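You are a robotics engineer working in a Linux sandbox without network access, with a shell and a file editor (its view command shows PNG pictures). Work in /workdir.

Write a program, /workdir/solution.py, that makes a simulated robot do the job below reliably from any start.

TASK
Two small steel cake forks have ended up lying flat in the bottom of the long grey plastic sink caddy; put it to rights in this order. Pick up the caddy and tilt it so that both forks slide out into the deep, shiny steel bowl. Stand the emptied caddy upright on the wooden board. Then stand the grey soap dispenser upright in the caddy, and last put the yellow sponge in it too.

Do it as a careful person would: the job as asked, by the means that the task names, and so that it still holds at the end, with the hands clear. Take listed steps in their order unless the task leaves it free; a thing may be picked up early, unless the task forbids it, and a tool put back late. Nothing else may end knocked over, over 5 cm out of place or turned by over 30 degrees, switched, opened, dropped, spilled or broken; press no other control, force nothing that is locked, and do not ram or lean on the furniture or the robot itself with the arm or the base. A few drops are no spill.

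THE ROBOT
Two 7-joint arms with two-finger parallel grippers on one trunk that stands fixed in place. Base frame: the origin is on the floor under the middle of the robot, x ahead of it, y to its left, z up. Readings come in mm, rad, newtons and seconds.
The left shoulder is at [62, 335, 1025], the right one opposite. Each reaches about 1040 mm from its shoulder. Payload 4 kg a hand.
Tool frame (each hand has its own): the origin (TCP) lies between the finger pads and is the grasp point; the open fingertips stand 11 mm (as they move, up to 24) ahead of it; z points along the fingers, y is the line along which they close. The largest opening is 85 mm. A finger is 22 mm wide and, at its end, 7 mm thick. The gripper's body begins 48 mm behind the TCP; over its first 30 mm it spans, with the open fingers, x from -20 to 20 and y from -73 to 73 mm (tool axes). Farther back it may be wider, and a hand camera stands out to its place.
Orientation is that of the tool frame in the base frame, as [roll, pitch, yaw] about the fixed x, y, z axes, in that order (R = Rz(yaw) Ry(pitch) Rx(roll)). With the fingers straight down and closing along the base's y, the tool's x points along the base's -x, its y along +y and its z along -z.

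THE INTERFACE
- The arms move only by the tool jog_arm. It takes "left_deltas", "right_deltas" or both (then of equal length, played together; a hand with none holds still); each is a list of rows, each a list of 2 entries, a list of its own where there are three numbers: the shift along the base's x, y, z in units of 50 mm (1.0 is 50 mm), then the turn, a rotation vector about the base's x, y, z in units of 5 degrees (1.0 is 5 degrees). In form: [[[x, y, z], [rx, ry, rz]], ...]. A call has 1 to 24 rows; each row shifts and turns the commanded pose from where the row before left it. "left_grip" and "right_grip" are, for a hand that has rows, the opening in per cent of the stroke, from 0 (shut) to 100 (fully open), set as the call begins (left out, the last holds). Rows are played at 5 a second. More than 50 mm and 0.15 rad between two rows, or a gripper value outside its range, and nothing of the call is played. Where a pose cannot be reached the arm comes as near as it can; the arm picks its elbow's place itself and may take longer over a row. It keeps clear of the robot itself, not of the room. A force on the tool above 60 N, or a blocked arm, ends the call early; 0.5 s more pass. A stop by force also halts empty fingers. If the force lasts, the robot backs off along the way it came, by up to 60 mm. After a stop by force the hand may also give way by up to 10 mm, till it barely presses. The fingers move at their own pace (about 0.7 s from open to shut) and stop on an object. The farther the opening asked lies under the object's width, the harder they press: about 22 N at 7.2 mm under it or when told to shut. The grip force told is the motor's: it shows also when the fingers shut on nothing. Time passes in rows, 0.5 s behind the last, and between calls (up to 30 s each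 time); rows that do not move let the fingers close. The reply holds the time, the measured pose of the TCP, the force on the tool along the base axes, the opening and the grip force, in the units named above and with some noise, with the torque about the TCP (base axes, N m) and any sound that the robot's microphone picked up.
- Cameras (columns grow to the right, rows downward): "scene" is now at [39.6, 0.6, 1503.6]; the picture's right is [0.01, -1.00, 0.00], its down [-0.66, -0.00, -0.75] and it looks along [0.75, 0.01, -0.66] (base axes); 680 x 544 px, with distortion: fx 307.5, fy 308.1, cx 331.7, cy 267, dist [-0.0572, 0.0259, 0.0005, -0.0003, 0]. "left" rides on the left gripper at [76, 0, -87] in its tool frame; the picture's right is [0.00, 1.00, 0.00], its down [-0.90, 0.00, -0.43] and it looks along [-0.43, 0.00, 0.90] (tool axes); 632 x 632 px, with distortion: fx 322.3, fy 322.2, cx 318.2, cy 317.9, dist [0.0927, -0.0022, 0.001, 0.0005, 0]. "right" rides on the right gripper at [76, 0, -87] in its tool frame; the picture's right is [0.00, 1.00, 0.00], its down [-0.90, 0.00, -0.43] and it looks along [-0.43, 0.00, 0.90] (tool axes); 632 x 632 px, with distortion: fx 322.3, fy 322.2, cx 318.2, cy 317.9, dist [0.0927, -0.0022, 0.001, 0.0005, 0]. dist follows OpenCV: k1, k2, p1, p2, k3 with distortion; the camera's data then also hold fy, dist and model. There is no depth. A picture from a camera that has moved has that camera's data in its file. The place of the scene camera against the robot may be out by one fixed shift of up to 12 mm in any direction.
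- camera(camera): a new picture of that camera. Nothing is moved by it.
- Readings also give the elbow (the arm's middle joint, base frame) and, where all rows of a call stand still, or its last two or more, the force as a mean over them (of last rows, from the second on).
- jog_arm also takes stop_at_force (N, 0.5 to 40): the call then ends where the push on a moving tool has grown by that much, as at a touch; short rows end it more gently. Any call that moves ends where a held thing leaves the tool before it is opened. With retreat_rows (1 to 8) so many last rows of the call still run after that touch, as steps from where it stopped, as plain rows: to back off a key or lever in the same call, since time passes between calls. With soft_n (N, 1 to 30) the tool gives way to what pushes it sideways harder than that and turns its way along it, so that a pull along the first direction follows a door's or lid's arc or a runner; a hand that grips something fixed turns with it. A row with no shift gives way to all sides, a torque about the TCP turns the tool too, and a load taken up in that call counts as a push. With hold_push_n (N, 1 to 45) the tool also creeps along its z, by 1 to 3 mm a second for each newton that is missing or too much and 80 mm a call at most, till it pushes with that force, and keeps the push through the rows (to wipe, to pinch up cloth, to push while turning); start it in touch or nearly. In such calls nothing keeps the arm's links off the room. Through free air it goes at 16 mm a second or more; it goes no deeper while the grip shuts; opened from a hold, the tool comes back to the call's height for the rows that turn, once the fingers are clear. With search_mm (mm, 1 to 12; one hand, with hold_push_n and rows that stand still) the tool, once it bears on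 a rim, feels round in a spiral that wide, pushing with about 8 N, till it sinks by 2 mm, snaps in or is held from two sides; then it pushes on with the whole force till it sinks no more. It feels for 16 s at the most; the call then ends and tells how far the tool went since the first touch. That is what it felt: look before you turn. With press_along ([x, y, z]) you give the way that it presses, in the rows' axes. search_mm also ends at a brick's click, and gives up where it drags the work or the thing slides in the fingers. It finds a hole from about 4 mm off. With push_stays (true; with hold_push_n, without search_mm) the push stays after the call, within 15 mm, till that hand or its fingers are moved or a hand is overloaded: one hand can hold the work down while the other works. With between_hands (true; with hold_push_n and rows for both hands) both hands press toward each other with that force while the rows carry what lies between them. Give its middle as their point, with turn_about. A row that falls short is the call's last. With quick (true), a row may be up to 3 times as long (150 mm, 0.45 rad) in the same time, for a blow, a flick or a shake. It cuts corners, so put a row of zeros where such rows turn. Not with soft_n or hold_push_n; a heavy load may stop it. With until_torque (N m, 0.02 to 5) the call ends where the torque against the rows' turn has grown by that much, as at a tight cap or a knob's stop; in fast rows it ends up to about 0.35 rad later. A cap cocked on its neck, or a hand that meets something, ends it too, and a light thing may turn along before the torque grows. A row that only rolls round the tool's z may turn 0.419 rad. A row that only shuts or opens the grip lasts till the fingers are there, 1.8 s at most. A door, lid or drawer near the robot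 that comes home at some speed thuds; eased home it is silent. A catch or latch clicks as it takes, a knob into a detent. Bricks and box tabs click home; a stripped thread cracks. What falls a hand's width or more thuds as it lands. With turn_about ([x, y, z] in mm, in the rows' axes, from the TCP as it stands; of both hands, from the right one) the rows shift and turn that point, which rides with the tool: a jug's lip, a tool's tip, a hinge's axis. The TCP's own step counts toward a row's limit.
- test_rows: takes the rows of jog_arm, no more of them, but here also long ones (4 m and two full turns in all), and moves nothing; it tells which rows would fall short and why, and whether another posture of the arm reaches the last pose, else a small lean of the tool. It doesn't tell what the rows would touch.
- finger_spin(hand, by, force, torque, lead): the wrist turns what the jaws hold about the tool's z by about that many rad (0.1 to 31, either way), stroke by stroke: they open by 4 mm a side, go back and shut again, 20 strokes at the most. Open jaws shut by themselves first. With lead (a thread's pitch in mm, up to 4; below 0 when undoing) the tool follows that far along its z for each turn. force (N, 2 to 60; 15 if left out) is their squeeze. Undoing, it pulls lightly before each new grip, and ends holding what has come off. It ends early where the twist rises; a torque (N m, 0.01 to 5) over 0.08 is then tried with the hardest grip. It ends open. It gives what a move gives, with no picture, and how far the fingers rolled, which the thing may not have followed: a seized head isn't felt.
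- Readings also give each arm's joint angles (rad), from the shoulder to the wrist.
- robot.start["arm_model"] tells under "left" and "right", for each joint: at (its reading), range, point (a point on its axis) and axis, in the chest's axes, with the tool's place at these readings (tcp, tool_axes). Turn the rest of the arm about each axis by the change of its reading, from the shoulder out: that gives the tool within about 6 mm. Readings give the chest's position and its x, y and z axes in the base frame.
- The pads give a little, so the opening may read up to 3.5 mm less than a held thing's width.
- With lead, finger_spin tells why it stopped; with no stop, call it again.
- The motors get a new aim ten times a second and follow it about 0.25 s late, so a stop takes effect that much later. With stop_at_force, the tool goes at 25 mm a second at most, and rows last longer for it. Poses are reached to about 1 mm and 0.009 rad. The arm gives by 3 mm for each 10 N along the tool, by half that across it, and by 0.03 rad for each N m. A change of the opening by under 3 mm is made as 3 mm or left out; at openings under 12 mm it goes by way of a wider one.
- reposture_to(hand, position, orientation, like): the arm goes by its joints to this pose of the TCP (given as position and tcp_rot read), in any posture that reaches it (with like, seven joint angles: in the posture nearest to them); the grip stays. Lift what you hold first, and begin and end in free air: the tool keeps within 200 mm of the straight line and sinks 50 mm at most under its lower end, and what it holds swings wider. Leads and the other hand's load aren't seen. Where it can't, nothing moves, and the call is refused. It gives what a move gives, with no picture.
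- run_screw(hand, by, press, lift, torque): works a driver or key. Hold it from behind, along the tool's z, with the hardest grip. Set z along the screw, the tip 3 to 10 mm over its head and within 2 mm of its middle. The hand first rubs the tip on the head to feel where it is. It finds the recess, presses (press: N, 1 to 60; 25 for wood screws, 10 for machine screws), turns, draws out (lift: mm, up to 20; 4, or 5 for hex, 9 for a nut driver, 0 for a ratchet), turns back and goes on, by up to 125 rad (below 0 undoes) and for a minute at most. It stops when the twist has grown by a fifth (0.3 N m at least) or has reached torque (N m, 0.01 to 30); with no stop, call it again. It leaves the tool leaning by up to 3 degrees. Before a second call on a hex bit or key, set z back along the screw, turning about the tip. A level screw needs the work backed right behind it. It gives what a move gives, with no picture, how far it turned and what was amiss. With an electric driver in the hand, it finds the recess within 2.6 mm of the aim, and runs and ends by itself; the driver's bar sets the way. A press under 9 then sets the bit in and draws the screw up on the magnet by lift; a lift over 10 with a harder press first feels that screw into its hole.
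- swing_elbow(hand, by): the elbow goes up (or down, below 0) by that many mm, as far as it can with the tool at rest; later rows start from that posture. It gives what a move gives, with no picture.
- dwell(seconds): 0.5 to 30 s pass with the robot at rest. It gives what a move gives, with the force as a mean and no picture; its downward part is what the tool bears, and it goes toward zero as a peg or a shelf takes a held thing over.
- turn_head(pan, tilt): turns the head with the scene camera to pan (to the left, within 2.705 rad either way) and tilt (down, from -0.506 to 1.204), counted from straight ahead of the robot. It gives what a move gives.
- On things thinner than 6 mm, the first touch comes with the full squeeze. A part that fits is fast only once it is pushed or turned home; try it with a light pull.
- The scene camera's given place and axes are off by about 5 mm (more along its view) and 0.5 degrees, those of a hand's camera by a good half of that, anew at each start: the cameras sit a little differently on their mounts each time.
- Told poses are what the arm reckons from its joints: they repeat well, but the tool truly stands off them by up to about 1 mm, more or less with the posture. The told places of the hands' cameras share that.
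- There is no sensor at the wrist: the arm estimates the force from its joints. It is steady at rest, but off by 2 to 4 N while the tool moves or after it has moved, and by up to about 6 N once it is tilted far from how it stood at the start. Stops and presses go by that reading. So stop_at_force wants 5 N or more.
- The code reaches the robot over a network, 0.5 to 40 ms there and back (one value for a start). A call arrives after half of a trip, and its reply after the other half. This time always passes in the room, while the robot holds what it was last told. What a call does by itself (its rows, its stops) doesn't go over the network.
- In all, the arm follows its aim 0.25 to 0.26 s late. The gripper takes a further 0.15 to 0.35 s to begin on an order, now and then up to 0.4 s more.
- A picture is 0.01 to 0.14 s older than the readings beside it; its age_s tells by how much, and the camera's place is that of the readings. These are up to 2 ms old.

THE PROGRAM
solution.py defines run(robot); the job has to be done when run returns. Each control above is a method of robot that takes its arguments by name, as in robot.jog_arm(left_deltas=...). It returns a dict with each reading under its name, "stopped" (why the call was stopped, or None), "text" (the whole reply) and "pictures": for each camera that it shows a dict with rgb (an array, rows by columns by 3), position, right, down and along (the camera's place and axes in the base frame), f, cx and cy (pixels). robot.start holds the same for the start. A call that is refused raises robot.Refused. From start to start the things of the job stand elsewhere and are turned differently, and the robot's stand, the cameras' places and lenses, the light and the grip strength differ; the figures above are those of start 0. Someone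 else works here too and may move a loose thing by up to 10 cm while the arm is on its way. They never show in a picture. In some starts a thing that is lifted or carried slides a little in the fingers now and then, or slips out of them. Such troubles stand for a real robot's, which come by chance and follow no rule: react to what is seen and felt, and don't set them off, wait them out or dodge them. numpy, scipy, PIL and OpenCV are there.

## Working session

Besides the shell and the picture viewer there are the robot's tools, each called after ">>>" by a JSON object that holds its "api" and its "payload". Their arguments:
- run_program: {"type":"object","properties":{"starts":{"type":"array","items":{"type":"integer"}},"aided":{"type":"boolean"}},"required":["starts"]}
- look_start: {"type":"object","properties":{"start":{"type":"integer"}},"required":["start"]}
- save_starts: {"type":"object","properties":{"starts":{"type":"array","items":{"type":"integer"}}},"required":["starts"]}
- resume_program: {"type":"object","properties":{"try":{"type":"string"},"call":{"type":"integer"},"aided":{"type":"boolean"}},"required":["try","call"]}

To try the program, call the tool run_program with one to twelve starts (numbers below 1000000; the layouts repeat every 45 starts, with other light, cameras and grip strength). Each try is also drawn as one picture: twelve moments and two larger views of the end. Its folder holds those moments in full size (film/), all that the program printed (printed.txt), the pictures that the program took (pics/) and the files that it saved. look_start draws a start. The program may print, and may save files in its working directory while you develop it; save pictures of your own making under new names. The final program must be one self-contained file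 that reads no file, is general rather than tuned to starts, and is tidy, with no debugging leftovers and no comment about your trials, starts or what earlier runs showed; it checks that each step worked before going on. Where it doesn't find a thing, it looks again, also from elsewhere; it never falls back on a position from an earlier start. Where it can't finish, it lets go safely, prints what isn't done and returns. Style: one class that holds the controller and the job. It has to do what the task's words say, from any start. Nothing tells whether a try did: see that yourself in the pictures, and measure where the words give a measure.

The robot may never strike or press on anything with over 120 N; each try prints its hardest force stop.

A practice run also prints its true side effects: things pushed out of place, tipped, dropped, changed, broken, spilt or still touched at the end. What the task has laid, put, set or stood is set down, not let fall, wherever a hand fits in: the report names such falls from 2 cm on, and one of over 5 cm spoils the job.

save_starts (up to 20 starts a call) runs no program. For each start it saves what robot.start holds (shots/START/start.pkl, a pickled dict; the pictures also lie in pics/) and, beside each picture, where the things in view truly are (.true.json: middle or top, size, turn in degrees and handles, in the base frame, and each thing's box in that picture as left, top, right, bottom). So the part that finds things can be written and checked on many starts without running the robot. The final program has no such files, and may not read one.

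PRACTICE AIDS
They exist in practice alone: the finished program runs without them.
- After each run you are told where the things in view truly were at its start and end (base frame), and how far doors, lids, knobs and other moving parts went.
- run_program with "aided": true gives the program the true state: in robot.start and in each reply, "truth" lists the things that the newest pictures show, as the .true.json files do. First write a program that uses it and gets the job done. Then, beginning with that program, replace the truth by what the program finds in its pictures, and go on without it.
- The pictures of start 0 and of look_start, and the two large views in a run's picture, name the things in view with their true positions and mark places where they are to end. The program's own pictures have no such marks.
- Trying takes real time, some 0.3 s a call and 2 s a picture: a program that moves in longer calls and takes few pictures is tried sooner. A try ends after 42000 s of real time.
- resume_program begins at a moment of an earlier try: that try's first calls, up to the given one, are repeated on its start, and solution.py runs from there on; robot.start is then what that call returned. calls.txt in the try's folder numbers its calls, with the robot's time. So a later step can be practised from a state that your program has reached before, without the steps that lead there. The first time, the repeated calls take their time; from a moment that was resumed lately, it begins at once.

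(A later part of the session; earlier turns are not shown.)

```bash
cd /workdir; cat src/00_head* src/05_view* src/10_ctl*
```

```text
"""Empty the sink caddy into the steel bowl, stand it on the board and stock it.

Lengths are in mm. A pose is a 4x4 matrix in the base frame; a thing's own frame
has its origin in the middle of its foot, x along its length and z up.
"""
import collections
import copy
import functools
import itertools
import types

import cv2
import numpy as np
from scipy import ndimage, spatial
from scipy.spatial.transform import Rotation

HANDS = ("left", "right")
CAMERAS = ("scene", *HANDS)
COUNTER = 900.0
STROKE = 85.0

# Sizes of the things: length, width, height.
CADDY = (204.0, 90.0, 55.0)
CADDY_INSIDE = (188.0, 73.0)
CADDY_WALL = 6.0
BOARD = (190.0, 145.0, 12.0)
SPONGE = (50.0, 50.0, 30.0)
BOWL_RADIUS, BOWL_HEIGHT = 73.0, 111.0
BOTTLE_WIDTH, NECK_WIDTH, NECK_HEIGHT = 56.0, 24.0, 124.0
NARROWING = ((10, 25, 26, 52), (141, 136, 120, 102))  # openings of the fingers round the bottle, and how high up

# How edges look: the middle and half range of the blueness inside them, the same for the
# greenness, the step in each that counts as plain, and the weights of that step in hue, of a step
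# to brighter inside and of any step in brightness. The counter's own colour counts as neutral.
LOOKS = {
    "grey": (0.08, 0.2, 0.0, 0.12, 0.04, np.inf, 0.85, 0.0, 0.15),
    "hollow": (0.2, 0.18, 0.0, 0.12, np.inf, np.inf, 0.0, -0.6, 0.0),
    "pale": (0.12, 0.11, 0.0, 0.12, 0.06, np.inf, 0.35, 0.0, 0.65),
    "wood": (-0.5, 0.38, 0.03, 0.15, -0.2, np.inf, 0.8, 0.0, 0.2),
    "yellow": (-0.95, 0.75, 0.4, 0.3, np.inf, 0.15, 0.85, 0.0, 0.15),
    "white": (0.0, 0.11, 0.0, 0.12, np.inf, np.inf, 0.0, 0.75, 0.25),
    "shaded": (0.0, 0.11, 0.0, 0.12, np.inf, np.inf, 0.0, 0.15, 0.75),
    "dark": (0.0, 9.0, 0.0, 9.0, np.inf, np.inf, 0.0, -1.0, 0.0),
    "light": (0.0, 9.0, 0.0, 9.0, np.inf, np.inf, 0.0, 1.0, 0.0),
    "any": (0.0, 9.0, 0.0, 9.0, np.inf, np.inf, 0.0, 0.0, 1.0),
}
# The convex parts of each thing: a look, then rings of length, width, corner radius, height (, x).
PARTS = {
    "board": (("wood", (189, 144, 1, 0), (189, 144, 1, 10)),),
    "caddy": (("grey", (186, 74, 12.5, 0), (205, 92, 18, 55)),),
    "bowl": (("any", (72, 72, 36, 0), (114, 114, 57, 40), (147, 147, 73.5, 111)),),
    "dispenser": (("pale", (52, 52, 26, 0), (55, 55, 27.5, 15), (55, 55, 27.5, 90), (20, 20, 10, 112)),
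                  ("white", (56, 20, 3, 151, 17), (56, 20, 3, 159.5, 17))),
    "sponge": (("yellow", (50, 50, 3.5, 0), (50, 50, 3.5, 29.5)),),
}
RIMS = {"caddy": ("hollow", (183, 72, 9, 53)), "bowl": ("any", (147, 147, 73.5, 111))}
# The edges of an open finger's pad that its hand's camera sees, as a line in the tool frame.
PAD = ((-10.8, 42.3, -16.4), (-10.8, 42.3, 11.3), (9.1, 42.3, 10.3), (9.1, 50, 10.3), (9.1, 50, -24.2),
       (9.1, 44.9, -24.2), (9.1, 44.9, 10.3))
# The ways in which each thing can lie: the height at which its colour shows, the headings worth
# trying, and its pose (position, yaw, pitch, roll) over the point under its middle.
LIES = {
    "board": ((12, range(0, 180, 6), ()),),
    "caddy": ((30, range(0, 180, 6), ()),),
    "bowl": ((60, (0,), ()),),
    "dispenser": ((50, range(0, 360, 45), ()), (28, range(0, 360, 10), ((-50, 0, 28), 0, 90))),
    "sponge": ((20, range(0, 90, 15), ()), (30, range(0, 180, 15), ((0, 15, 25), 0, 0, 90))),
}
ALIKE = {"board": 180, "caddy": 180, "bowl": 1, "dispenser": 360, "sponge": 90}  # after such a turn
FOUND = {"board": 0.45, "caddy": 0.48, "bowl": 0.64, "dispenser": 0.5, "sponge": 0.3}  # least agreement

# What each thing fills, as upright blocks: x0, x1, y0, y1, z0, z1, corner radius.
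SOLIDS = {
    "caddy": ((-102, 102, 36, 45, 0, 55, 0), (-102, 102, -45, -36, 0, 55, 0),
              (93, 102, -45, 45, 0, 55, 0), (-102, -93, -45, 45, 0, 55, 0),
              (-95, 95, -38, 38, 0, 9, 0)),
    "bowl": ((-60, 60, -60, 60, 0, 55, 60), (-75, 75, -75, 75, 55, 111, 75)),
    "board": ((-95, 95, -73, 73, 0, 12, 0),),
    "sponge": ((-26, 26, -26, 26, 0, 30, 0),),
    "dispenser": ((-28, 28, -28, 28, 0, 88, 28), (-22, 22, -22, 22, 88, 104, 22),
                  (-15, 15, -15, 15, 104, 146, 15), (-13, 47, -12, 12, 146, 162, 5)),
}

# The kitchen's fittings, in a frame at the inner corner of the counter's edge with x across
# the sink's run and y along it. Where that frame lies is measured anew from the pictures.
SINK = (265.0, 348.0, 180.0)  # x, y, radius
BASIN_RADIUS, BASIN_FLOOR = 168.0, 749.0
BASIN_EXIT = (218.0, 296.0, 0.0)  # a thing comes up out of the sink here, clear of the tap
FITTINGS = (
    (585, 700, -700, 1200, 0, 2500, 0), (-900, 700, -700, -575, 0, 2500, 0),  # walls
    (574, 700, 280, 1200, 0, 2500, 0),  # window
    (265, 600, -600, 315, 1372, 2500, 0), (-900, 600, -600, -278, 1372, 2500, 0),  # wall units
    (235, 600, -600, 315, 1480, 2500, 0), (-900, 600, -600, -250, 1480, 2500, 0),  # their handles
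    (-560, 360, -600, -410, 1090, 1400, 0),  # shelf
    (272, 600, -385, 10, 900, 1025, 15), (298, 426, -126, 3, 900, 1106, 40),  # rack, spoons
    (140, 272, -440, -308, 900, 1065, 66),  # stacked bowls
    (-270, -20, -490, -303, 900, 1035, 30), (-395, -319, -288, -212, 900, 1030, 38),  # glasses
    (-570, -355, -560, -255, 900, 1125, 40),  # jug
    (-695, -580, -295, -178, 900, 965, 57),  # cup and saucer
    (478, 528, 352, 404, 900, 1200, 25), (300, 520, 360, 402, 1110, 1215, 20),  # tap
    (298, 345, 362, 408, 1040, 1130, 23),  # spout
    (480, 516, 305, 360, 938, 974, 5), (404, 500, 298, 319, 950, 976, 8),  # lever
    (410, 580, 560, 740, 900, 1150, 80), (20, 240, 590, 830, 900, 960, 30),  # plant, cloth
    (0, 600, 800, 1200, 900, 1000, 0), (90, 330, 880, 1200, 900, 1120, 50),  # hob, pot
)
UNSEEN = ((0, 600, -600, 600, 900, 1065, 0), (-600, 600, -600, 0, 900, 1065, 0))
SURVEY = ((110, -70, 930), (-130, -130, 920), (470, 150, 990),  # points to look at, in this order
          (180, 120, 930), (120, -230, 920), (-330, -110, 920), (270, 360, 900), (60, 400, 900))
TRUNK = ((-150, 115, -400, 400, 0, 900, 20), (-130, 110, -110, 110, 900, 1620, 90))

# Openings of the fingers for each thing: to squeeze it, and the least that shows that it is held;
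# then by how much they open to let it go.
Hold = collections.namedtuple("Hold", "squeeze least release")
HOLDS = {"caddy": Hold(0, 2.5, 22), "dispenser": Hold(0, 6, 18), "sponge": Hold(33, 25, 12)}
SUPPORTS = {"caddy": "board", "dispenser": "caddy", "sponge": "caddy"}  # where each thing is to end
STANDOFF = 100.0  # how far back along the fingers a grasp begins and ends
DIP = 16.0  # how far the fingers sink away from under the pump's nozzle
LIFT = 35  # how far a thing is raised before its hold is checked
CARRY_HEIGHTS = (LIFT, 90, 150, 215)
POUR_TILTS = (78, 88, 98, 108, 118)
SHAKE_TILTS = (118, 108, 98, 88, 78, 88, 98, 108, 118, 128, 118)
POUR_BACK = 55.0  # the caddy's lip stays this far short of the bowl's middle: forks topple far over it
POUR_GAP = 12.0
FORK_ROOM = -42.0  # a fork that stands in the far end reaches to here; the fingers stay behind it
DISPENSER_SEAT = 54.0  # from the middle of the caddy
HAND_CAMERA = (76.0, 0.0, -87.0)  # in the tool frame
WRIST = 310.0  # the wrist joint lies this far behind the TCP
EASY_REACH, FULL_REACH = 690.0, 730.0  # from the shoulder to the wrist
UNFIT = 1000.0  # a plan that costs this much collides or is out of reach


class GiveUp(Exception):
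    """A step cannot be finished."""


class Mishap(Exception):
    """An attempt went wrong, but the step can be tried again."""


def pose(position=(0, 0, 0), yaw=0.0, pitch=0.0, roll=0.0):
    """Poses from positions and angles in degrees; the arguments broadcast."""
    position = np.asarray(position, float)
    angles = np.stack(np.broadcast_arrays(roll, pitch, yaw, position[..., 0])[:3], -1)
    out = np.zeros(angles.shape[:-1] + (4, 4))
    turns = Rotation.from_euler("xyz", angles.reshape(-1, 3), degrees=True).as_matrix()
    out[..., :3, :3] = turns.reshape(angles.shape + (3,))
    out[..., :3, 3] = position
    out[..., 3, 3] = 1
    return out


def tool_pose(position, heading, lean):
    """A hand leaning from the vertical toward a heading; its camera is on the heading's side."""
    return pose(position, heading, -np.asarray(lean, float), 180.0)


def inverse(poses):
    return np.linalg.inv(poses)


def apply(poses, points):
    """Points (k, 3) given in the frames of poses (..., 4, 4), as (..., k, 3)."""
    return np.asarray(points, float) @ poses[..., :3, :3].swapaxes(-1, -2) + poses[..., None, :3, 3]


def shifted(poses, shift):
    out = np.array(poses)
    out[..., :3, 3] += shift
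    return out


def yaw_of(poses):
    return np.degrees(np.arctan2(poses[..., 1, 0], poses[..., 0, 0]))


def tilt_of(poses):
    return np.degrees(np.arccos(np.clip(poses[..., 2, 2], -1, 1)))


def is_tipped(place):
    return bool(tilt_of(place) > 20)


def turn_between(a, b):
    """Rotation vectors, about the base's axes, that take the poses a to the poses b."""
    turn = b[..., :3, :3] @ a[..., :3, :3].swapaxes(-1, -2)
    return Rotation.from_matrix(turn.reshape(-1, 3, 3)).as_rotvec().reshape(turn.shape[:-1])


def distance_between(a, b):
    """How far the points near the middle of a thing lie apart between two of its places."""
    points = combinations((-40, 40), (-20, 20), (0,)).T
    return np.linalg.norm(apply(a, points) - apply(b, points), axis=1).max()


def glide(a, b, steps, long_way=False):
    """The poses (..., steps, 4, 4) after a, up to b, shifting and turning evenly."""
    a, b = np.broadcast_arrays(a, b)
    turn = turn_between(a, b)
    angle = np.linalg.norm(turn, axis=-1, keepdims=True) + 1e-9
    turn = turn * np.where(np.asarray(long_way)[..., None], 1 - 2 * np.pi / angle, 1)
    share = np.arange(1, steps + 1)[:, None] / steps
    part = turn[..., None, :] * share
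    turns = Rotation.from_rotvec(part.reshape(-1, 3)).as_matrix().reshape(part.shape + (3,))
    out = np.repeat(a[..., None, :, :], steps, -3)
    out[..., :3, :3] = turns @ out[..., :3, :3]
    out[..., :3, 3] += (b - a)[..., None, :3, 3] * share
    return out


def combinations(*choices):
    """All combinations of the choices, as one array for each of them."""
    return np.array(list(itertools.product(*choices)), float).T


def blocks(frame, bounds):
    """Rows of x, y, cosine, sine, half length, half width, corner radius, bottom, top."""
    bounds = np.array(bounds, float)
    middle = apply(frame, np.c_[bounds[:, 0:2].mean(1), bounds[:, 2:4].mean(1), bounds[:, 4]])
    yaw = np.full(len(bounds), np.radians(yaw_of(frame)))
    return np.c_[middle[:, :2], np.cos(yaw), np.sin(yaw), np.diff(bounds[:, 0:2]) / 2,
                 np.diff(bounds[:, 2:4]) / 2, bounds[:, 6], bounds[:, 4:6] + frame[2, 3]]


def around(centres, radii):
    return [(x - r, x + r, y - r, y + r, z - r, z + r, r) for (x, y, z), r in zip(centres, radii)]


def clearance(centres, radii, obstacles):
    """The smallest gap between spheres (n, k, 3) and blocks, for each of the n."""
    gap = np.full(len(centres), 200.0)
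    low, high = centres.min(0) - radii[:, None], centres.max(0) + radii[:, None]
    for x, y, cos, sin, long, wide, corner, bottom, top in obstacles:
        reach = np.abs([[cos, sin], [sin, cos]]) @ (long, wide)
        near = ((low < (x + reach[0] + 60, y + reach[1] + 60, top + 60))
                & (high > (x - reach[0] - 60, y - reach[1] - 60, bottom - 60))).all(1)
        if not near.any():
            continue
        dx, dy, z = np.moveaxis(centres[:, near] - (x, y, 0), -1, 0)
        u = np.abs(dx * cos + dy * sin) - long + corner
        v = np.abs(dy * cos - dx * sin) - wide + corner
        flat = np.hypot(u.clip(0), v.clip(0)) + np.maximum(u, v).clip(None, 0) - corner
        high_by = np.maximum(bottom - z, z - top)
        away = np.hypot(flat.clip(0), high_by.clip(0)) + np.maximum(flat, high_by).clip(None, 0)
        gap = np.minimum(gap, (away - radii[near]).min(1))
    return gap


def on_counter(points, margin):
    """Whether points, given in the kitchen's frame, lie over the counter and not over the sink."""
    x, y = points[..., 0], points[..., 1]
    return (np.maximum(x, -y) > margin) & (np.hypot(x - SINK[0], y - SINK[1]) > SINK[2] + margin)


def over_worktop(points):
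    """How far points, given in the kitchen's frame, are clear of the worktop and the sink."""
    x, y, z = np.moveaxis(points, -1, 0)
    in_sink = BASIN_RADIUS - np.hypot(x - SINK[0], y - SINK[1])
    aside, above = np.maximum(in_sink, np.minimum(-x, y)), z - COUNTER
    gap = np.hypot(aside.clip(0), above.clip(0)) + np.maximum(aside, above).clip(None, 0)
    return np.where(in_sink > 0, np.minimum(gap, z - BASIN_FLOOR), gap)


def fingertip(opening):
    """How far the fingertips stand ahead of the TCP."""
    return np.sqrt(57.1 ** 2 - (opening / 2 - 4.9) ** 2) - 32.0


def hand_spheres(opening):
    """Spheres (x, y, z, radius) in the tool frame that cover the hand and its camera."""
    tip, half = fingertip(opening), opening / 2
    spheres = [(0, 0, -68, 20), (0, 0, -112, 42), (0, 0, -155, 45), (0, 0, -205, 47),
               (0, 0, -255, 48), (0, 0, -308, 60), (83, 0, -98, 28), (52, 0, -116, 13),
               (58, 0, -155, 22)]
    for side in (-1, 1):
        spheres += [(x, side * (half + 3.5), tip - back, 3.8)
                    for x in (-7.5, 7.5) for back in (3.5, 14, 25)]
        spheres += [(x, side * (half + 7), tip - 36, 7) for x in (-6, 6)]
        spheres += [(0, side * (half + 13), tip - 52, 15), (0, side * 25, -68, 20),
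                    (0, side * (46 + opening / 7), -66, 17), (0, side * 50, -86, 18),
                    (58, side * 30, -155, 20), (-48, side * 8, -93, 15), (-48, side * 8, -111, 15)]
    return np.array(spheres, float)


def load_spheres(name):
    """Spheres (x, y, z, radius) in a thing's frame that outline it while it is carried."""
    if name == "caddy":
        return np.c_[combinations((-92, -46, 0, 46, 92), (-35, 35), (10, 45)).T, np.full(20, 10.0)]
    if name == "sponge":
        return np.c_[combinations((-22, 22), (-22, 22), (4, 26)).T, np.full(8, 4.0)]
    return np.array([(0, 0, 18, 28), (0, 0, 70, 28), (0, 0, 108, 15), (0, 0, 130, 10), (0, 0, 155, 11),
                     (18, 0, 155, 11), (36, 0, 155, 11)], float)


def width_between_pads(name, grips):
    if name == "sponge":
        return np.abs(grips[..., 1, :3]).round() @ SPONGE - 3
    if name == "dispenser":
        return np.where(inverse(grips)[..., 2, 3] > NECK_HEIGHT - 20, NECK_WIDTH, BOTTLE_WIDTH)
    return np.full(grips.shape[:-2], CADDY_WALL)


def lowest(places, name):
    if name == "dispenser":
        ends = apply(places, [(0, 0, 0), (0, 0, 90)])[..., 2]
        return ends.min(-1) - BOTTLE_WIDTH / 2 * np.sin(np.radians(tilt_of(places)))
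    spheres = load_spheres(name)
    return (apply(places, spheres[:, :3])[..., 2] - spheres[:, 3]).min(-1)


def solid(name, place):
    """The blocks that a thing fills, also when it lies on its side."""
    if not is_tipped(place):
        return blocks(place, SOLIDS[name])
    spheres = load_spheres(name)
< truncated lines 316-480 >
...dy")
        hidden |= (0 < entry) & (entry < leave) & (np.where(from_top, leave, entry) < 0.99)
    return hidden


def outline(view, rows, places, others=()):
    """The marks that show at each of some places, unless one of the other things hides them."""
    eye = view.frame[:3, 3]
    eyes = apply(inverse(places), [eye])[:, 0]
    first, second = (eyes @ rows[:, k:k + 3].T - (rows[:, :3] * rows[:, k:k + 3]).sum(1) for k in (6, 9))
    index, row = np.nonzero(first * second < 0)
    rows, turns = rows[row], places[index, :3, :3]
    sight = eyes[index] - rows[:, :3]
    distance = np.linalg.norm(sight, axis=1)
    outward = np.cross(rows[:, 3:6], sight) / distance[:, None]
    share = np.linalg.norm(outward, axis=1) + 1e-9
    outward *= (np.sign((outward * rows[:, 12:15]).sum(1)) / share)[:, None]
    points, along, outward = (np.einsum("nij,nj->ni", turns, own) for own in (rows[:, :3], rows[:, 3:6], outward))
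    points += places[index, :3, 3]
    clear = np.ones(len(points), bool)
    for name, place in others:
        clear &= ~hides(name, place, eye, points)
    return types.SimpleNamespace(
        index=index, points=points, along=along / share.clip(0.4)[:, None], outward=outward, clear=clear,
        pixel=distance / view.focus[0], length=rows[:, 15] * share, looks=rows[:, 16:].T)


def fits_colour(looks, blue, green):
    off = np.maximum(np.abs(blue - looks[0]) / looks[1], np.abs(green - looks[2]) / looks[3])
    return (3 - 3 * off).clip(0, 1)


def evidence(view, line, offsets, span):
    """How much the picture looks like the expected edge at offsets (k, s) outward of an outline's
    marks, comparing what lies span mm to either side; and whether it shows there at all."""
    span = np.maximum(span, 1.5 * line.pixel)[:, None, None]
    middles = line.points[:, None] + line.outward[:, None] * offsets[..., None]
    across, along = line.outward[:, None] * span, line.along[:, None] * span
    corners = np.array([[sample(view, middles + a * across + b * along) for b in (-1, 1)] for a in (-1, 1)])
    looks, inside = line.looks[..., None], corners[0].mean(0)
    layers = np.stack([corners[:, :, 0] / 0.1, corners[:, :, 1] / looks[4] + corners[:, :, 2] / looks[5]], 2)
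    step, drift = (layers[0] - layers[1]).mean(0), (layers[:, 0] - layers[:, 1]).mean(0)
    bright, hue = step / np.sqrt(step ** 2 + (2 * drift) ** 2 + 1)
    value = looks[6] * hue + looks[7] * bright + looks[8] * np.abs(bright)
    shown = (corners[:, :, 3].min((0, 1)) > 0.99) & line.clear[:, None]
    return value * fits_colour(looks, inside[1], inside[2]) * shown, shown


def tally(views, rows, places, span, play=(0,), others=()):
    """For each of some places: how much of its outline the views bear out, how much of it shows in
    them, and how long it is; edges may be off by play mm."""
    sums = np.zeros((3, len(places)))
    for view in views:
        line = outline(view, rows, places, others)
        value, shown = evidence(view, line, np.array([play], float), span)
        weight = line.length / line.pixel.clip(1) * shown.all(1)
        sums += [np.bincount(line.index, part, len(places))
                 for part in (weight * value.max(1), weight, line.length / len(views))]
    return sums


def agreement(views, rows, places, span, play=(0,), others=()):
    """How well the views bear out each of some places, from 0 to 1."""
    good, seen, whole = tally(views, rows, places, span, play, others)
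    return good / (seen + 0.1 * whole + 1e-9)


def shortlist(views, rows, places, others):
    """The few of many places that the views bear out best."""
    parts = np.array_split(places, len(places) // 3000 + 1)
    scores = np.concatenate([agreement(views, rows[::3], part, 6, (0,)) for part in parts])
    places = places[np.argsort(-scores)[:300]]
    scores = agreement(views, rows, places, 4, (-3, 3), others)
    return list(places[distinct(apply(places, [(0, 0, 0), (0, 0, 60)]).reshape(-1, 6), scores, 3, 35)])


def moved(place, pivot, steps):
    """A place after each of some steps: turns (rad) and shifts (mm) in the axes of a pivot."""
    moves = pose(steps[..., 3:])
    moves[..., :3, :3] = Rotation.from_rotvec(steps[..., :3]).as_matrix()
    return pivot @ moves @ inverse(pivot) @ place


def refine(views, rows, start, pivot, freedom, reaches=(14, 10, 7, 5, 4, 3), others=()):
    """Moves a place till its outline lies on the edges in the views.

    freedom tells how far it is likely to be turned and shifted in the pivot's axes; reaches tell
    how far, round by round, the edges are looked for. No view is trusted beyond half a pixel.
    """
    place, state, freedom = start, np.zeros(6), np.array(freedom, float)
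    steps = np.linspace(-1, 1, 15)
    for reach in reaches:
        stiffness, pull = np.eye(6), -state
        for view in views:
            line = outline(view, rows, place[None], others)
            offsets = np.maximum(reach, 2.5 * line.pixel)[:, None] * steps
            value, shown = evidence(view, line, offsets, reach / 5)
            value = value * (1 - 0.3 * steps ** 2)
            share = np.exp(12 * value)
            miss = (share * offsets).sum(1) / share.sum(1)
            weight = value.max(1).clip(0) ** 2 * line.length / line.pixel / 5
            weight *= shown[:, 3:-3].all(1) / (1 + (2 * miss / offsets[:, -1]) ** 2)
            weight /= (1 + weight.sum() / 8) * line.pixel ** 2
            points, outward = apply(inverse(pivot), line.points), line.outward @ pivot[:3, :3]
            slopes = np.c_[np.cross(points, outward), outward] * freedom
            stiffness += slopes.T @ (slopes * weight[:, None])
            pull = pull + slopes.T @ (weight * miss)
        state = state + np.linalg.solve(stiffness, pull)
        place = moved(start, pivot, state * freedom)
    return place


def search(views, rows, start, pivot, freedom, span, others=()):
    """Like refine, for a place whose edges may lie many times span mm off, among other edges."""
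    random, best = np.random.default_rng(0), np.zeros((1, 6))
    for count, spread in ((2400, 1.5), (600, 0.4), (300, 0.15)):
        tries = random.normal(size=(count // len(best), *best.shape)) * spread * np.sign(freedom) + best
        tries = np.r_[best, tries.reshape(-1, 6)]
        good, seen, _ = tally(views, rows, moved(start, pivot, tries * freedom), span, others=others)
        best = tries[np.argsort(1.5 * (tries ** 2).sum(1) + 0.3 * seen - good)[:10]]
    return refine(views, rows, moved(start, pivot, best[0] * freedom), pivot, freedom, (2 * span,) * 3, others)


def distinct(points, scores, count, apart):
    """Indices of the best scores whose points lie at least some way apart."""
    scores, chosen = scores.copy(), []
    while len(chosen) < count and len(scores) and scores.max() > 0:
        chosen.append(scores.argmax())
        scores[np.linalg.norm(points - points[chosen[-1]], axis=1) < apart] = 0
    return chosen

class CaddyJob:
    """Controller of the two arms and the job that they do."""

    def __init__(self, robot):
        self.robot = robot
        self.state = robot.start
        self.arms = {hand: self.read_arm(hand) for hand in HANDS}
        self.rests = {}
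        self.random = np.random.default_rng(0)
        self.mounts = {camera: pose() for camera in CAMERAS}  # corrections of the cameras' frames
        self.tints = {camera: [] for camera in CAMERAS}  # the counter's colour as each camera sees it
        self.room = None
        self.things = {}
        self.end_costs = (0.0, 0.0)
        self.poured = False
        self.tried = []  # poses of the tool at earlier grasps
        self.held = None  # name, hand and the thing's pose in the tool frame
        self.origin = None  # where that thing was picked up
        self.width = 0.0  # the opening of the fingers round it, when last checked

    # ------------------------------------------------------------------ readings and moves

    def call(self, control, **arguments):
        reply = getattr(self.robot, control)(**arguments)
        if "left_position" in reply:
            self.state = reply
        return reply

    def tool(self, hand):
        roll, pitch, yaw = np.degrees(self.state[hand + "_tcp_rot"])
        return pose(self.state[hand + "_position"], yaw, pitch, roll)

    def joints(self, hand):
        return np.array(self.state[hand + "_joint angles"], float)

    def opening(self, hand):
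        return float(np.clip(self.state[hand + "_grip_width"], 0, STROKE))

    @staticmethod
    def rows(start, path, stride, sweep):
        """Rows that follow a path of poses, each at most stride mm and sweep rad long."""
        path = np.concatenate([start[None], path.reshape(-1, 4, 4)])
        lengths = np.maximum(np.linalg.norm(np.diff(path[:, :3, 3], axis=0), axis=1) / stride,
                             np.linalg.norm(turn_between(path[:-1], path[1:]), axis=1) / sweep)
        fine = np.concatenate([path[:1]] + [glide(a, b, 16) for a, b in zip(path, path[1:])])
        along = np.r_[0, np.cumsum(np.repeat(lengths / 16 + 1e-9, 16))]
        marks = np.linspace(0, along[-1], int(along[-1]) + 2)
        index = np.interp(marks, along, np.arange(len(fine)))
        first = index.astype(int).clip(0, len(fine) - 2)
        share = (index - first)[:, None]
        stops = fine[first]
        stops[:, :3, :3] = Rotation.from_rotvec(
            turn_between(stops, fine[first + 1]) * share).as_matrix() @ stops[:, :3, :3]
        stops[:, :3, 3] += (fine[first + 1] - fine[first])[:, :3, 3] * share
        return np.stack([np.diff(stops[:, :3, 3], axis=0) / 50,
                         np.degrees(turn_between(stops[:-1], stops[1:])) / 5], 1).tolist()

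    def follow(self, hand, path, stride=30.0, sweep=0.1, **options):
        """Moves a hand along a path; tells whether it came to the end."""
        rows = self.rows(self.tool(hand), path, stride, sweep)
        for first in range(0, len(rows), 24):
            reply = self.call("jog_arm", **{hand + "_deltas": rows[first:first + 24]}, **options)
            if reply["stopped"] or "out of reach" in reply["text"]:
                break
        return self.is_at(hand, path.reshape(-1, 4, 4)[-1])

    def is_at(self, hand, goal):
        tool = self.tool(hand)
        return (np.linalg.norm(tool[:3, 3] - goal[:3, 3]) < 5
                and np.linalg.norm(turn_between(tool, goal)) < 0.04)

    def grip(self, hand, opening):
        still = [[[0, 0, 0], [0, 0, 0]]] * 4
        self.call("jog_arm", **{hand + "_deltas": still, hand + "_grip": 100 * opening / STROKE})
        return self.opening(hand)

    # -------------------------------------------------------------------------- kinematics

    def read_arm(self, hand):
        model = self.robot.start["arm_model"][hand]
        chest = pose(self.robot.start["chest position"])
        chest[:3, :3] = np.transpose(self.robot.start["chest axes"])
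        tool = pose(model["tcp"])
        tool[:3, :3] = Rotation.from_matrix(np.transpose(model["tool_axes"])).as_matrix()
        axes = np.array(model["axis"]) @ chest[:3, :3].T
        axes /= np.linalg.norm(axes, axis=1, keepdims=True)
        return {"at": np.array(model["at"]), "range": np.array(model["range"]), "axes": axes,
                "cross": np.cross(np.eye(3), axes[:, None]), "tool": chest @ tool,
                "points": apply(chest, model["point"])}

    def forward(self, hand, q):
        """Tool poses, joint places and joint axes for the postures q (n, 7)."""
        arm = self.arms[hand]
        frame = np.tile(np.eye(4), (len(q), 1, 1))
        step = frame.copy()
        points, axes = [], []
        for angle, point, axis, cross in zip((q - arm["at"]).T[..., None, None],
                                             arm["points"], arm["axes"], arm["cross"]):
            points.append(frame[:, :3, :3] @ point + frame[:, :3, 3])
            axes.append(frame[:, :3, :3] @ axis)
            turn = np.eye(3) + np.sin(angle) * cross + (1 - np.cos(angle)) * (cross @ cross)
            step[:, :3, :3], step[:, :3, 3] = turn, point - turn @ point
            frame = frame @ step
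        return frame @ arm["tool"], np.stack(points, 1), np.stack(axes, 1)

    def solve(self, hand, q, goals, rounds):
        """Postures near q that reach the goals, and by how many mm each misses."""
        low, high = self.arms[hand]["range"].T
        for turn in range(rounds + 1):
            tools, points, axes = self.forward(hand, q)
            error = np.c_[(goals - tools)[:, :3, 3] / 400, turn_between(tools, goals)]
            if turn == rounds:
                return q, 400 * np.linalg.norm(error, axis=1)
            moves = np.concatenate([np.cross(axes, tools[:, None, :3, 3] - points) / 400, axes], 2)
            gram = moves.swapaxes(1, 2) @ moves + 1e-3 * np.eye(6)
            change = (moves @ np.linalg.solve(gram, error[..., None]))[..., 0]
            change *= 0.5 / np.abs(change).max(1, keepdims=True).clip(0.5)
            q = (q + change).clip(low, high)

    def postures(self, hand, goals):
        """Several elbow-up postures for each goal: the goals' indices and the postures."""
        arm = self.arms[hand]
        shoulder = arm["points"][1]
        wrists = backed(goals, WRIST)[:, :3, 3] - shoulder
        within = np.flatnonzero(np.linalg.norm(wrists, axis=1) < FULL_REACH)
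        bearing = np.arctan2(wrists[within, 1], wrists[within, 0]) * arm["axes"][0, 2]
        swivel, flip = combinations((-0.8, 0, 0.8), (-1, 1))
        seeds = np.zeros((len(within), len(flip), 7))
        seeds[..., 0] = bearing[:, None] + swivel
        seeds[..., 1], seeds[..., 2], seeds[..., 3] = 0.5, swivel * self.handedness(hand), 1.3
        seeds[..., 5] = 0.7 * flip
        index = np.repeat(within, len(flip))
        if not len(index):
            return index, np.zeros((0, 7))
        q = seeds.reshape(-1, 7)
        for _ in range(3):
            tools, _, axes = self.forward(hand, q)
            spin = (turn_between(tools, goals[index]) * axes[:, 6]).sum(1)
            q[:, 6] = (q[:, 6] + spin + np.pi) % (2 * np.pi) - np.pi
            q, miss = self.solve(hand, q, goals[index], 6)
        return index[miss < 1], q[miss < 1]

    def handedness(self, hand):
        arm = self.arms[hand]
        upper_arm = arm["points"][3] - arm["points"][1]
        return -np.sign(arm["axes"][0, 2] * (arm["axes"][2] @ upper_arm))

    def body(self, hand, q, opening):
        """Centres (n, k, 3) and radii of spheres that cover an arm from above its shoulder on."""
        tools, points, _ = self.forward(hand, q)
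        shoulder, elbow, wrist = points[:, 1:2], points[:, 3:4], points[:, 5:6]
        upper = shoulder + (elbow - shoulder) * np.linspace(0.45, 1, 5)[:, None]
        fore = elbow + (wrist - elbow) * np.linspace(0.2, 0.8, 4)[:, None]
        spheres = hand_spheres(opening)
        return (np.concatenate([upper, fore, apply(tools, spheres[:, :3])], 1),
                np.r_[[58.0] * 5, [52.0] * 4, spheres[:, 3]])
```

```bash
cd /workdir; sed -n 312,348p src/00_head.py; echo -------; sed -n 1,135p src/05_view.py
```

```text
    """The blocks that a thing fills, also when it lies on its side."""
    if not is_tipped(place):
        return blocks(place, SOLIDS[name])
    spheres = load_spheres(name)
    return blocks(pose(), around(apply(place, spheres[:, :3]), spheres[:, 3]))


def raised(places, name, floor):
    """The places, moved up or down until the thing's lowest point is at the floor."""
    return shifted(places, (floor - lowest(places, name))[..., None] * (0, 0, 1))


def cheapest(cost, count):
    order = np.argsort(cost)[:count]
    return order[cost[order] < UNFIT]


def backed(tools, distance):
    return tools @ pose((0, 0, -distance))


def is_under_pump(name, tools, grips):
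    """Whether the upright dispenser is held so high up that its nozzle may rest on the hand."""
    return (name == "dispenser") & (inverse(grips)[..., 2, 3] > 100) & (tilt_of(tools @ grips) < 20)


def leaving(name, tools, grips):
    """Where tools go after letting go: back along the fingers, but not up against a nozzle."""
    away = backed(tools, STANDOFF)
    rise = ((away - tools)[..., 2, 3] + DIP).clip(0) * is_under_pump(name, tools, grips)
    return shifted(away, rise[..., None] * (0, 0, -1))


def best_of_each(cost, groups, count):
    """Indices of the lowest costs within each of some equal runs."""
    cost = cost.reshape(groups, -1)
    return (np.argsort(cost, axis=1)[:, :count] + cost.shape[1] * np.arange(groups)[:, None]).ravel()
-------


# ------------------------------------------------------------------------------------ pictures

def ring(length, width, corner, z, x=0.0):
    """Points round a level rectangle with rounded corners."""
    quarter, step = combinations(range(4), range(5))
    angle, middle = np.radians(90 * quarter + 22.5 * step), np.radians(90 * quarter + 45)
    return np.c_[x + np.sign(np.cos(middle)) * (length / 2 - corner) + corner * np.cos(angle),
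                 np.sign(np.sin(middle)) * (width / 2 - corner) + corner * np.sin(angle), 0 * angle + z]


def marks(a, b, faces, outward, look, spacing):
    """Marks along an edge: place, direction, its two faces, outward, length and how it looks."""
    length = np.linalg.norm(b - a)
    count = int(np.ceil(length / spacing - 1e-6))
    return [np.r_[a + (b - a) * (k + 0.5) / count, (b - a) / length, *faces, outward, length / count,
                  LOOKS[look]] for k in range(count)]


def hull_marks(hull, look, spacing):
    """Marks on a convex part's edges; they show where one of their two faces is turned away."""
    normals, rows = hull.equations[:, :3], []
    for face, corner in itertools.product(range(len(normals)), range(3)):
        other = hull.neighbors[face, corner]
        if other > face and normals[face] @ normals[other] < 0.9995:
            a, b = hull.points[np.delete(hull.simplices[face], corner)]
            rows += marks(a, b, normals[[face, other]], normals[face] + normals[other], look, spacing)
    return rows


def line_marks(points, look, spacing):
    """Marks on a line that shows from all sides; seen from above, its inner side is on its left."""
    up = np.array([0.01, 0.0, 1.0])
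    return [row for a, b in zip(points, points[1:])
            for row in marks(a, b, (up, -up), np.cross(b - a, up), look, spacing)]


def hull_of(rings):
    return spatial.ConvexHull(np.concatenate([ring(*size) for size in rings]))


@functools.cache
def hulls_of(name):
    return [hull_of(rings) for _, *rings in PARTS[name]]


@functools.cache
def faces_of(name):
    return [np.unique(hull.equations.round(4) + 0.0, axis=0) for hull in hulls_of(name)]


@functools.cache
def marks_of(name, shaded=False):
    """The marks by which a thing, the pads, the sink or the sink with the counter's edge is known."""
    if name == "pads":
        return np.array([row for side in (-1, 1) for row in line_marks(np.array(PAD) * (1, side, 1), "any", 3)])
    if name in ("sink", "room"):
        turn = np.radians(np.arange(0, 361, 7.5))
        rows = line_marks(np.c_[SINK[0] + SINK[2] * np.cos(turn), SINK[1] + SINK[2] * np.sin(turn),
                                0 * turn + COUNTER], "dark", 30)
        if name == "room":
            rows += line_marks(np.array([(4, 750, COUNTER), (4, -8, COUNTER), (-650, -8, COUNTER)]), "light", 25)
        return np.array(rows)
    rows = [row for hull, (look, *_) in zip(hulls_of(name), PARTS[name])
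            for row in hull_marks(hull, "shaded" if shaded and look == "white" else look,
                                  4 + np.ptp(hull.points) / 12)]
    if name in RIMS:
        look, size = RIMS[name]
        rows += line_marks(ring(*size)[np.r_[0:20, 0]], look, 20)
    return np.array(rows)


def placed(rows, place):
    """Marks as they lie when their thing stands at a place."""
    rows = rows.copy()
    rows[:, :15] = (rows[:, :15].reshape(-1, 5, 3) @ place[:3, :3].T).reshape(-1, 15)
    rows[:, :3] += place[:3, 3]
    return rows


def project(view, points):
    """Pixels of points; those that are behind the camera or far aside fall outside the picture."""
    x, y, z = np.moveaxis((points - view.frame[:3, 3]) @ view.frame[:3, :3], -1, 0)
    ahead = z > 0.5 * np.hypot(x, y) + 1
    x, y = x / np.where(ahead, z, 1e4), y / np.where(ahead, z, 1e4)
    k1, k2, p1, p2, k3 = view.distortion
    r2 = x * x + y * y
    scale = 1 + r2 * (k1 + r2 * (k2 + r2 * k3)) + 2 * (p1 * y + p2 * x)
    pixels = np.stack([x * scale + p2 * r2, y * scale + p1 * r2], -1) * view.focus + view.middle
    return np.where(ahead[..., None], pixels, -9).astype(np.float32)


def sample(view, points):
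    """Brightness, blueness, greenness and visibility at points, each shaped like the points."""
    pixels = project(view, points).reshape(-1, 2)
    padded = np.pad(pixels, ((0, -len(pixels) % 256 + 256), (0, 0))).reshape(-1, 256, 2)
    values = cv2.remap(view.layers, padded, None, cv2.INTER_LINEAR).reshape(-1, 4)[:len(pixels)]
    return values.T.reshape(4, *points.shape[:-1])


def make_view(picture, centres, radii):
    """A picture as layers of brightness and colour, blanked where spheres round the robot hide it."""
    frame = pose(picture["position"])
    frame[:3, :3] = np.transpose([picture["right"], picture["down"], picture["along"]])
    view = types.SimpleNamespace(frame=frame, distortion=np.array(picture["dist"], float),
                                 focus=(picture["f"], picture["fy"]), middle=(picture["cx"], picture["cy"]))
    height, width = picture["rgb"].shape[:2]
    grid = np.mgrid[1.5:height:4, 1.5:width:4][::-1]
    flat = cv2.undistortPoints(((grid.reshape(2, -1).T - view.middle) / view.focus)[:, None],
                               np.eye(3), view.distortion)[:, 0]
    rays = np.c_[flat, np.ones(len(flat))] / np.sqrt(1 + (flat ** 2).sum(1, keepdims=True))
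    centres = apply(inverse(frame), centres)
    tangent = (centres ** 2).sum(1) - radii ** 2
    hidden = (rays @ centres[tangent > 0].T > np.sqrt(tangent[tangent > 0])).any(1)
    hidden = cv2.dilate(hidden.reshape(grid.shape[1:]).astype(np.float32), np.ones((3, 3)))
    red, green, blue = np.moveaxis(np.log(cv2.GaussianBlur(picture["rgb"].astype(np.float32), (0, 0), 0.6) + 8), -1, 0)
    hues = cv2.GaussianBlur(np.dstack([blue - red, green - (red + blue) / 2]), (0, 0), 0.9)
    view.layers = np.dstack([(red + green + blue) / 3, hues, 1 - cv2.resize(hidden, (width, height))])
    return view


def hides(name, place, eye, points):
    """Whether a thing stands between an eye and each point; one can look into the open caddy."""
    eye, ways = apply(inverse(place), [eye])[0], (points - eye) @ place[:3, :3]
    hidden = np.zeros(len(points), bool)
    for planes in faces_of(name):
        rate = ways @ planes[:, :3].T + 1e-9
        meets = (2.0 - planes[:, :3] @ eye - planes[:, 3]) / rate
        entries = np.where(rate < 0, meets, -np.inf)
        entry, leave = entries.max(1), np.where(rate > 0, meets, np.inf).min(1)
        from_top = (planes[entries.argmax(1), 2] > 0.99) & (name == "caddy")
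        hidden |= (0 < entry) & (entry < leave) & (np.where(from_top, leave, entry) < 0.99)
    return hidden
```

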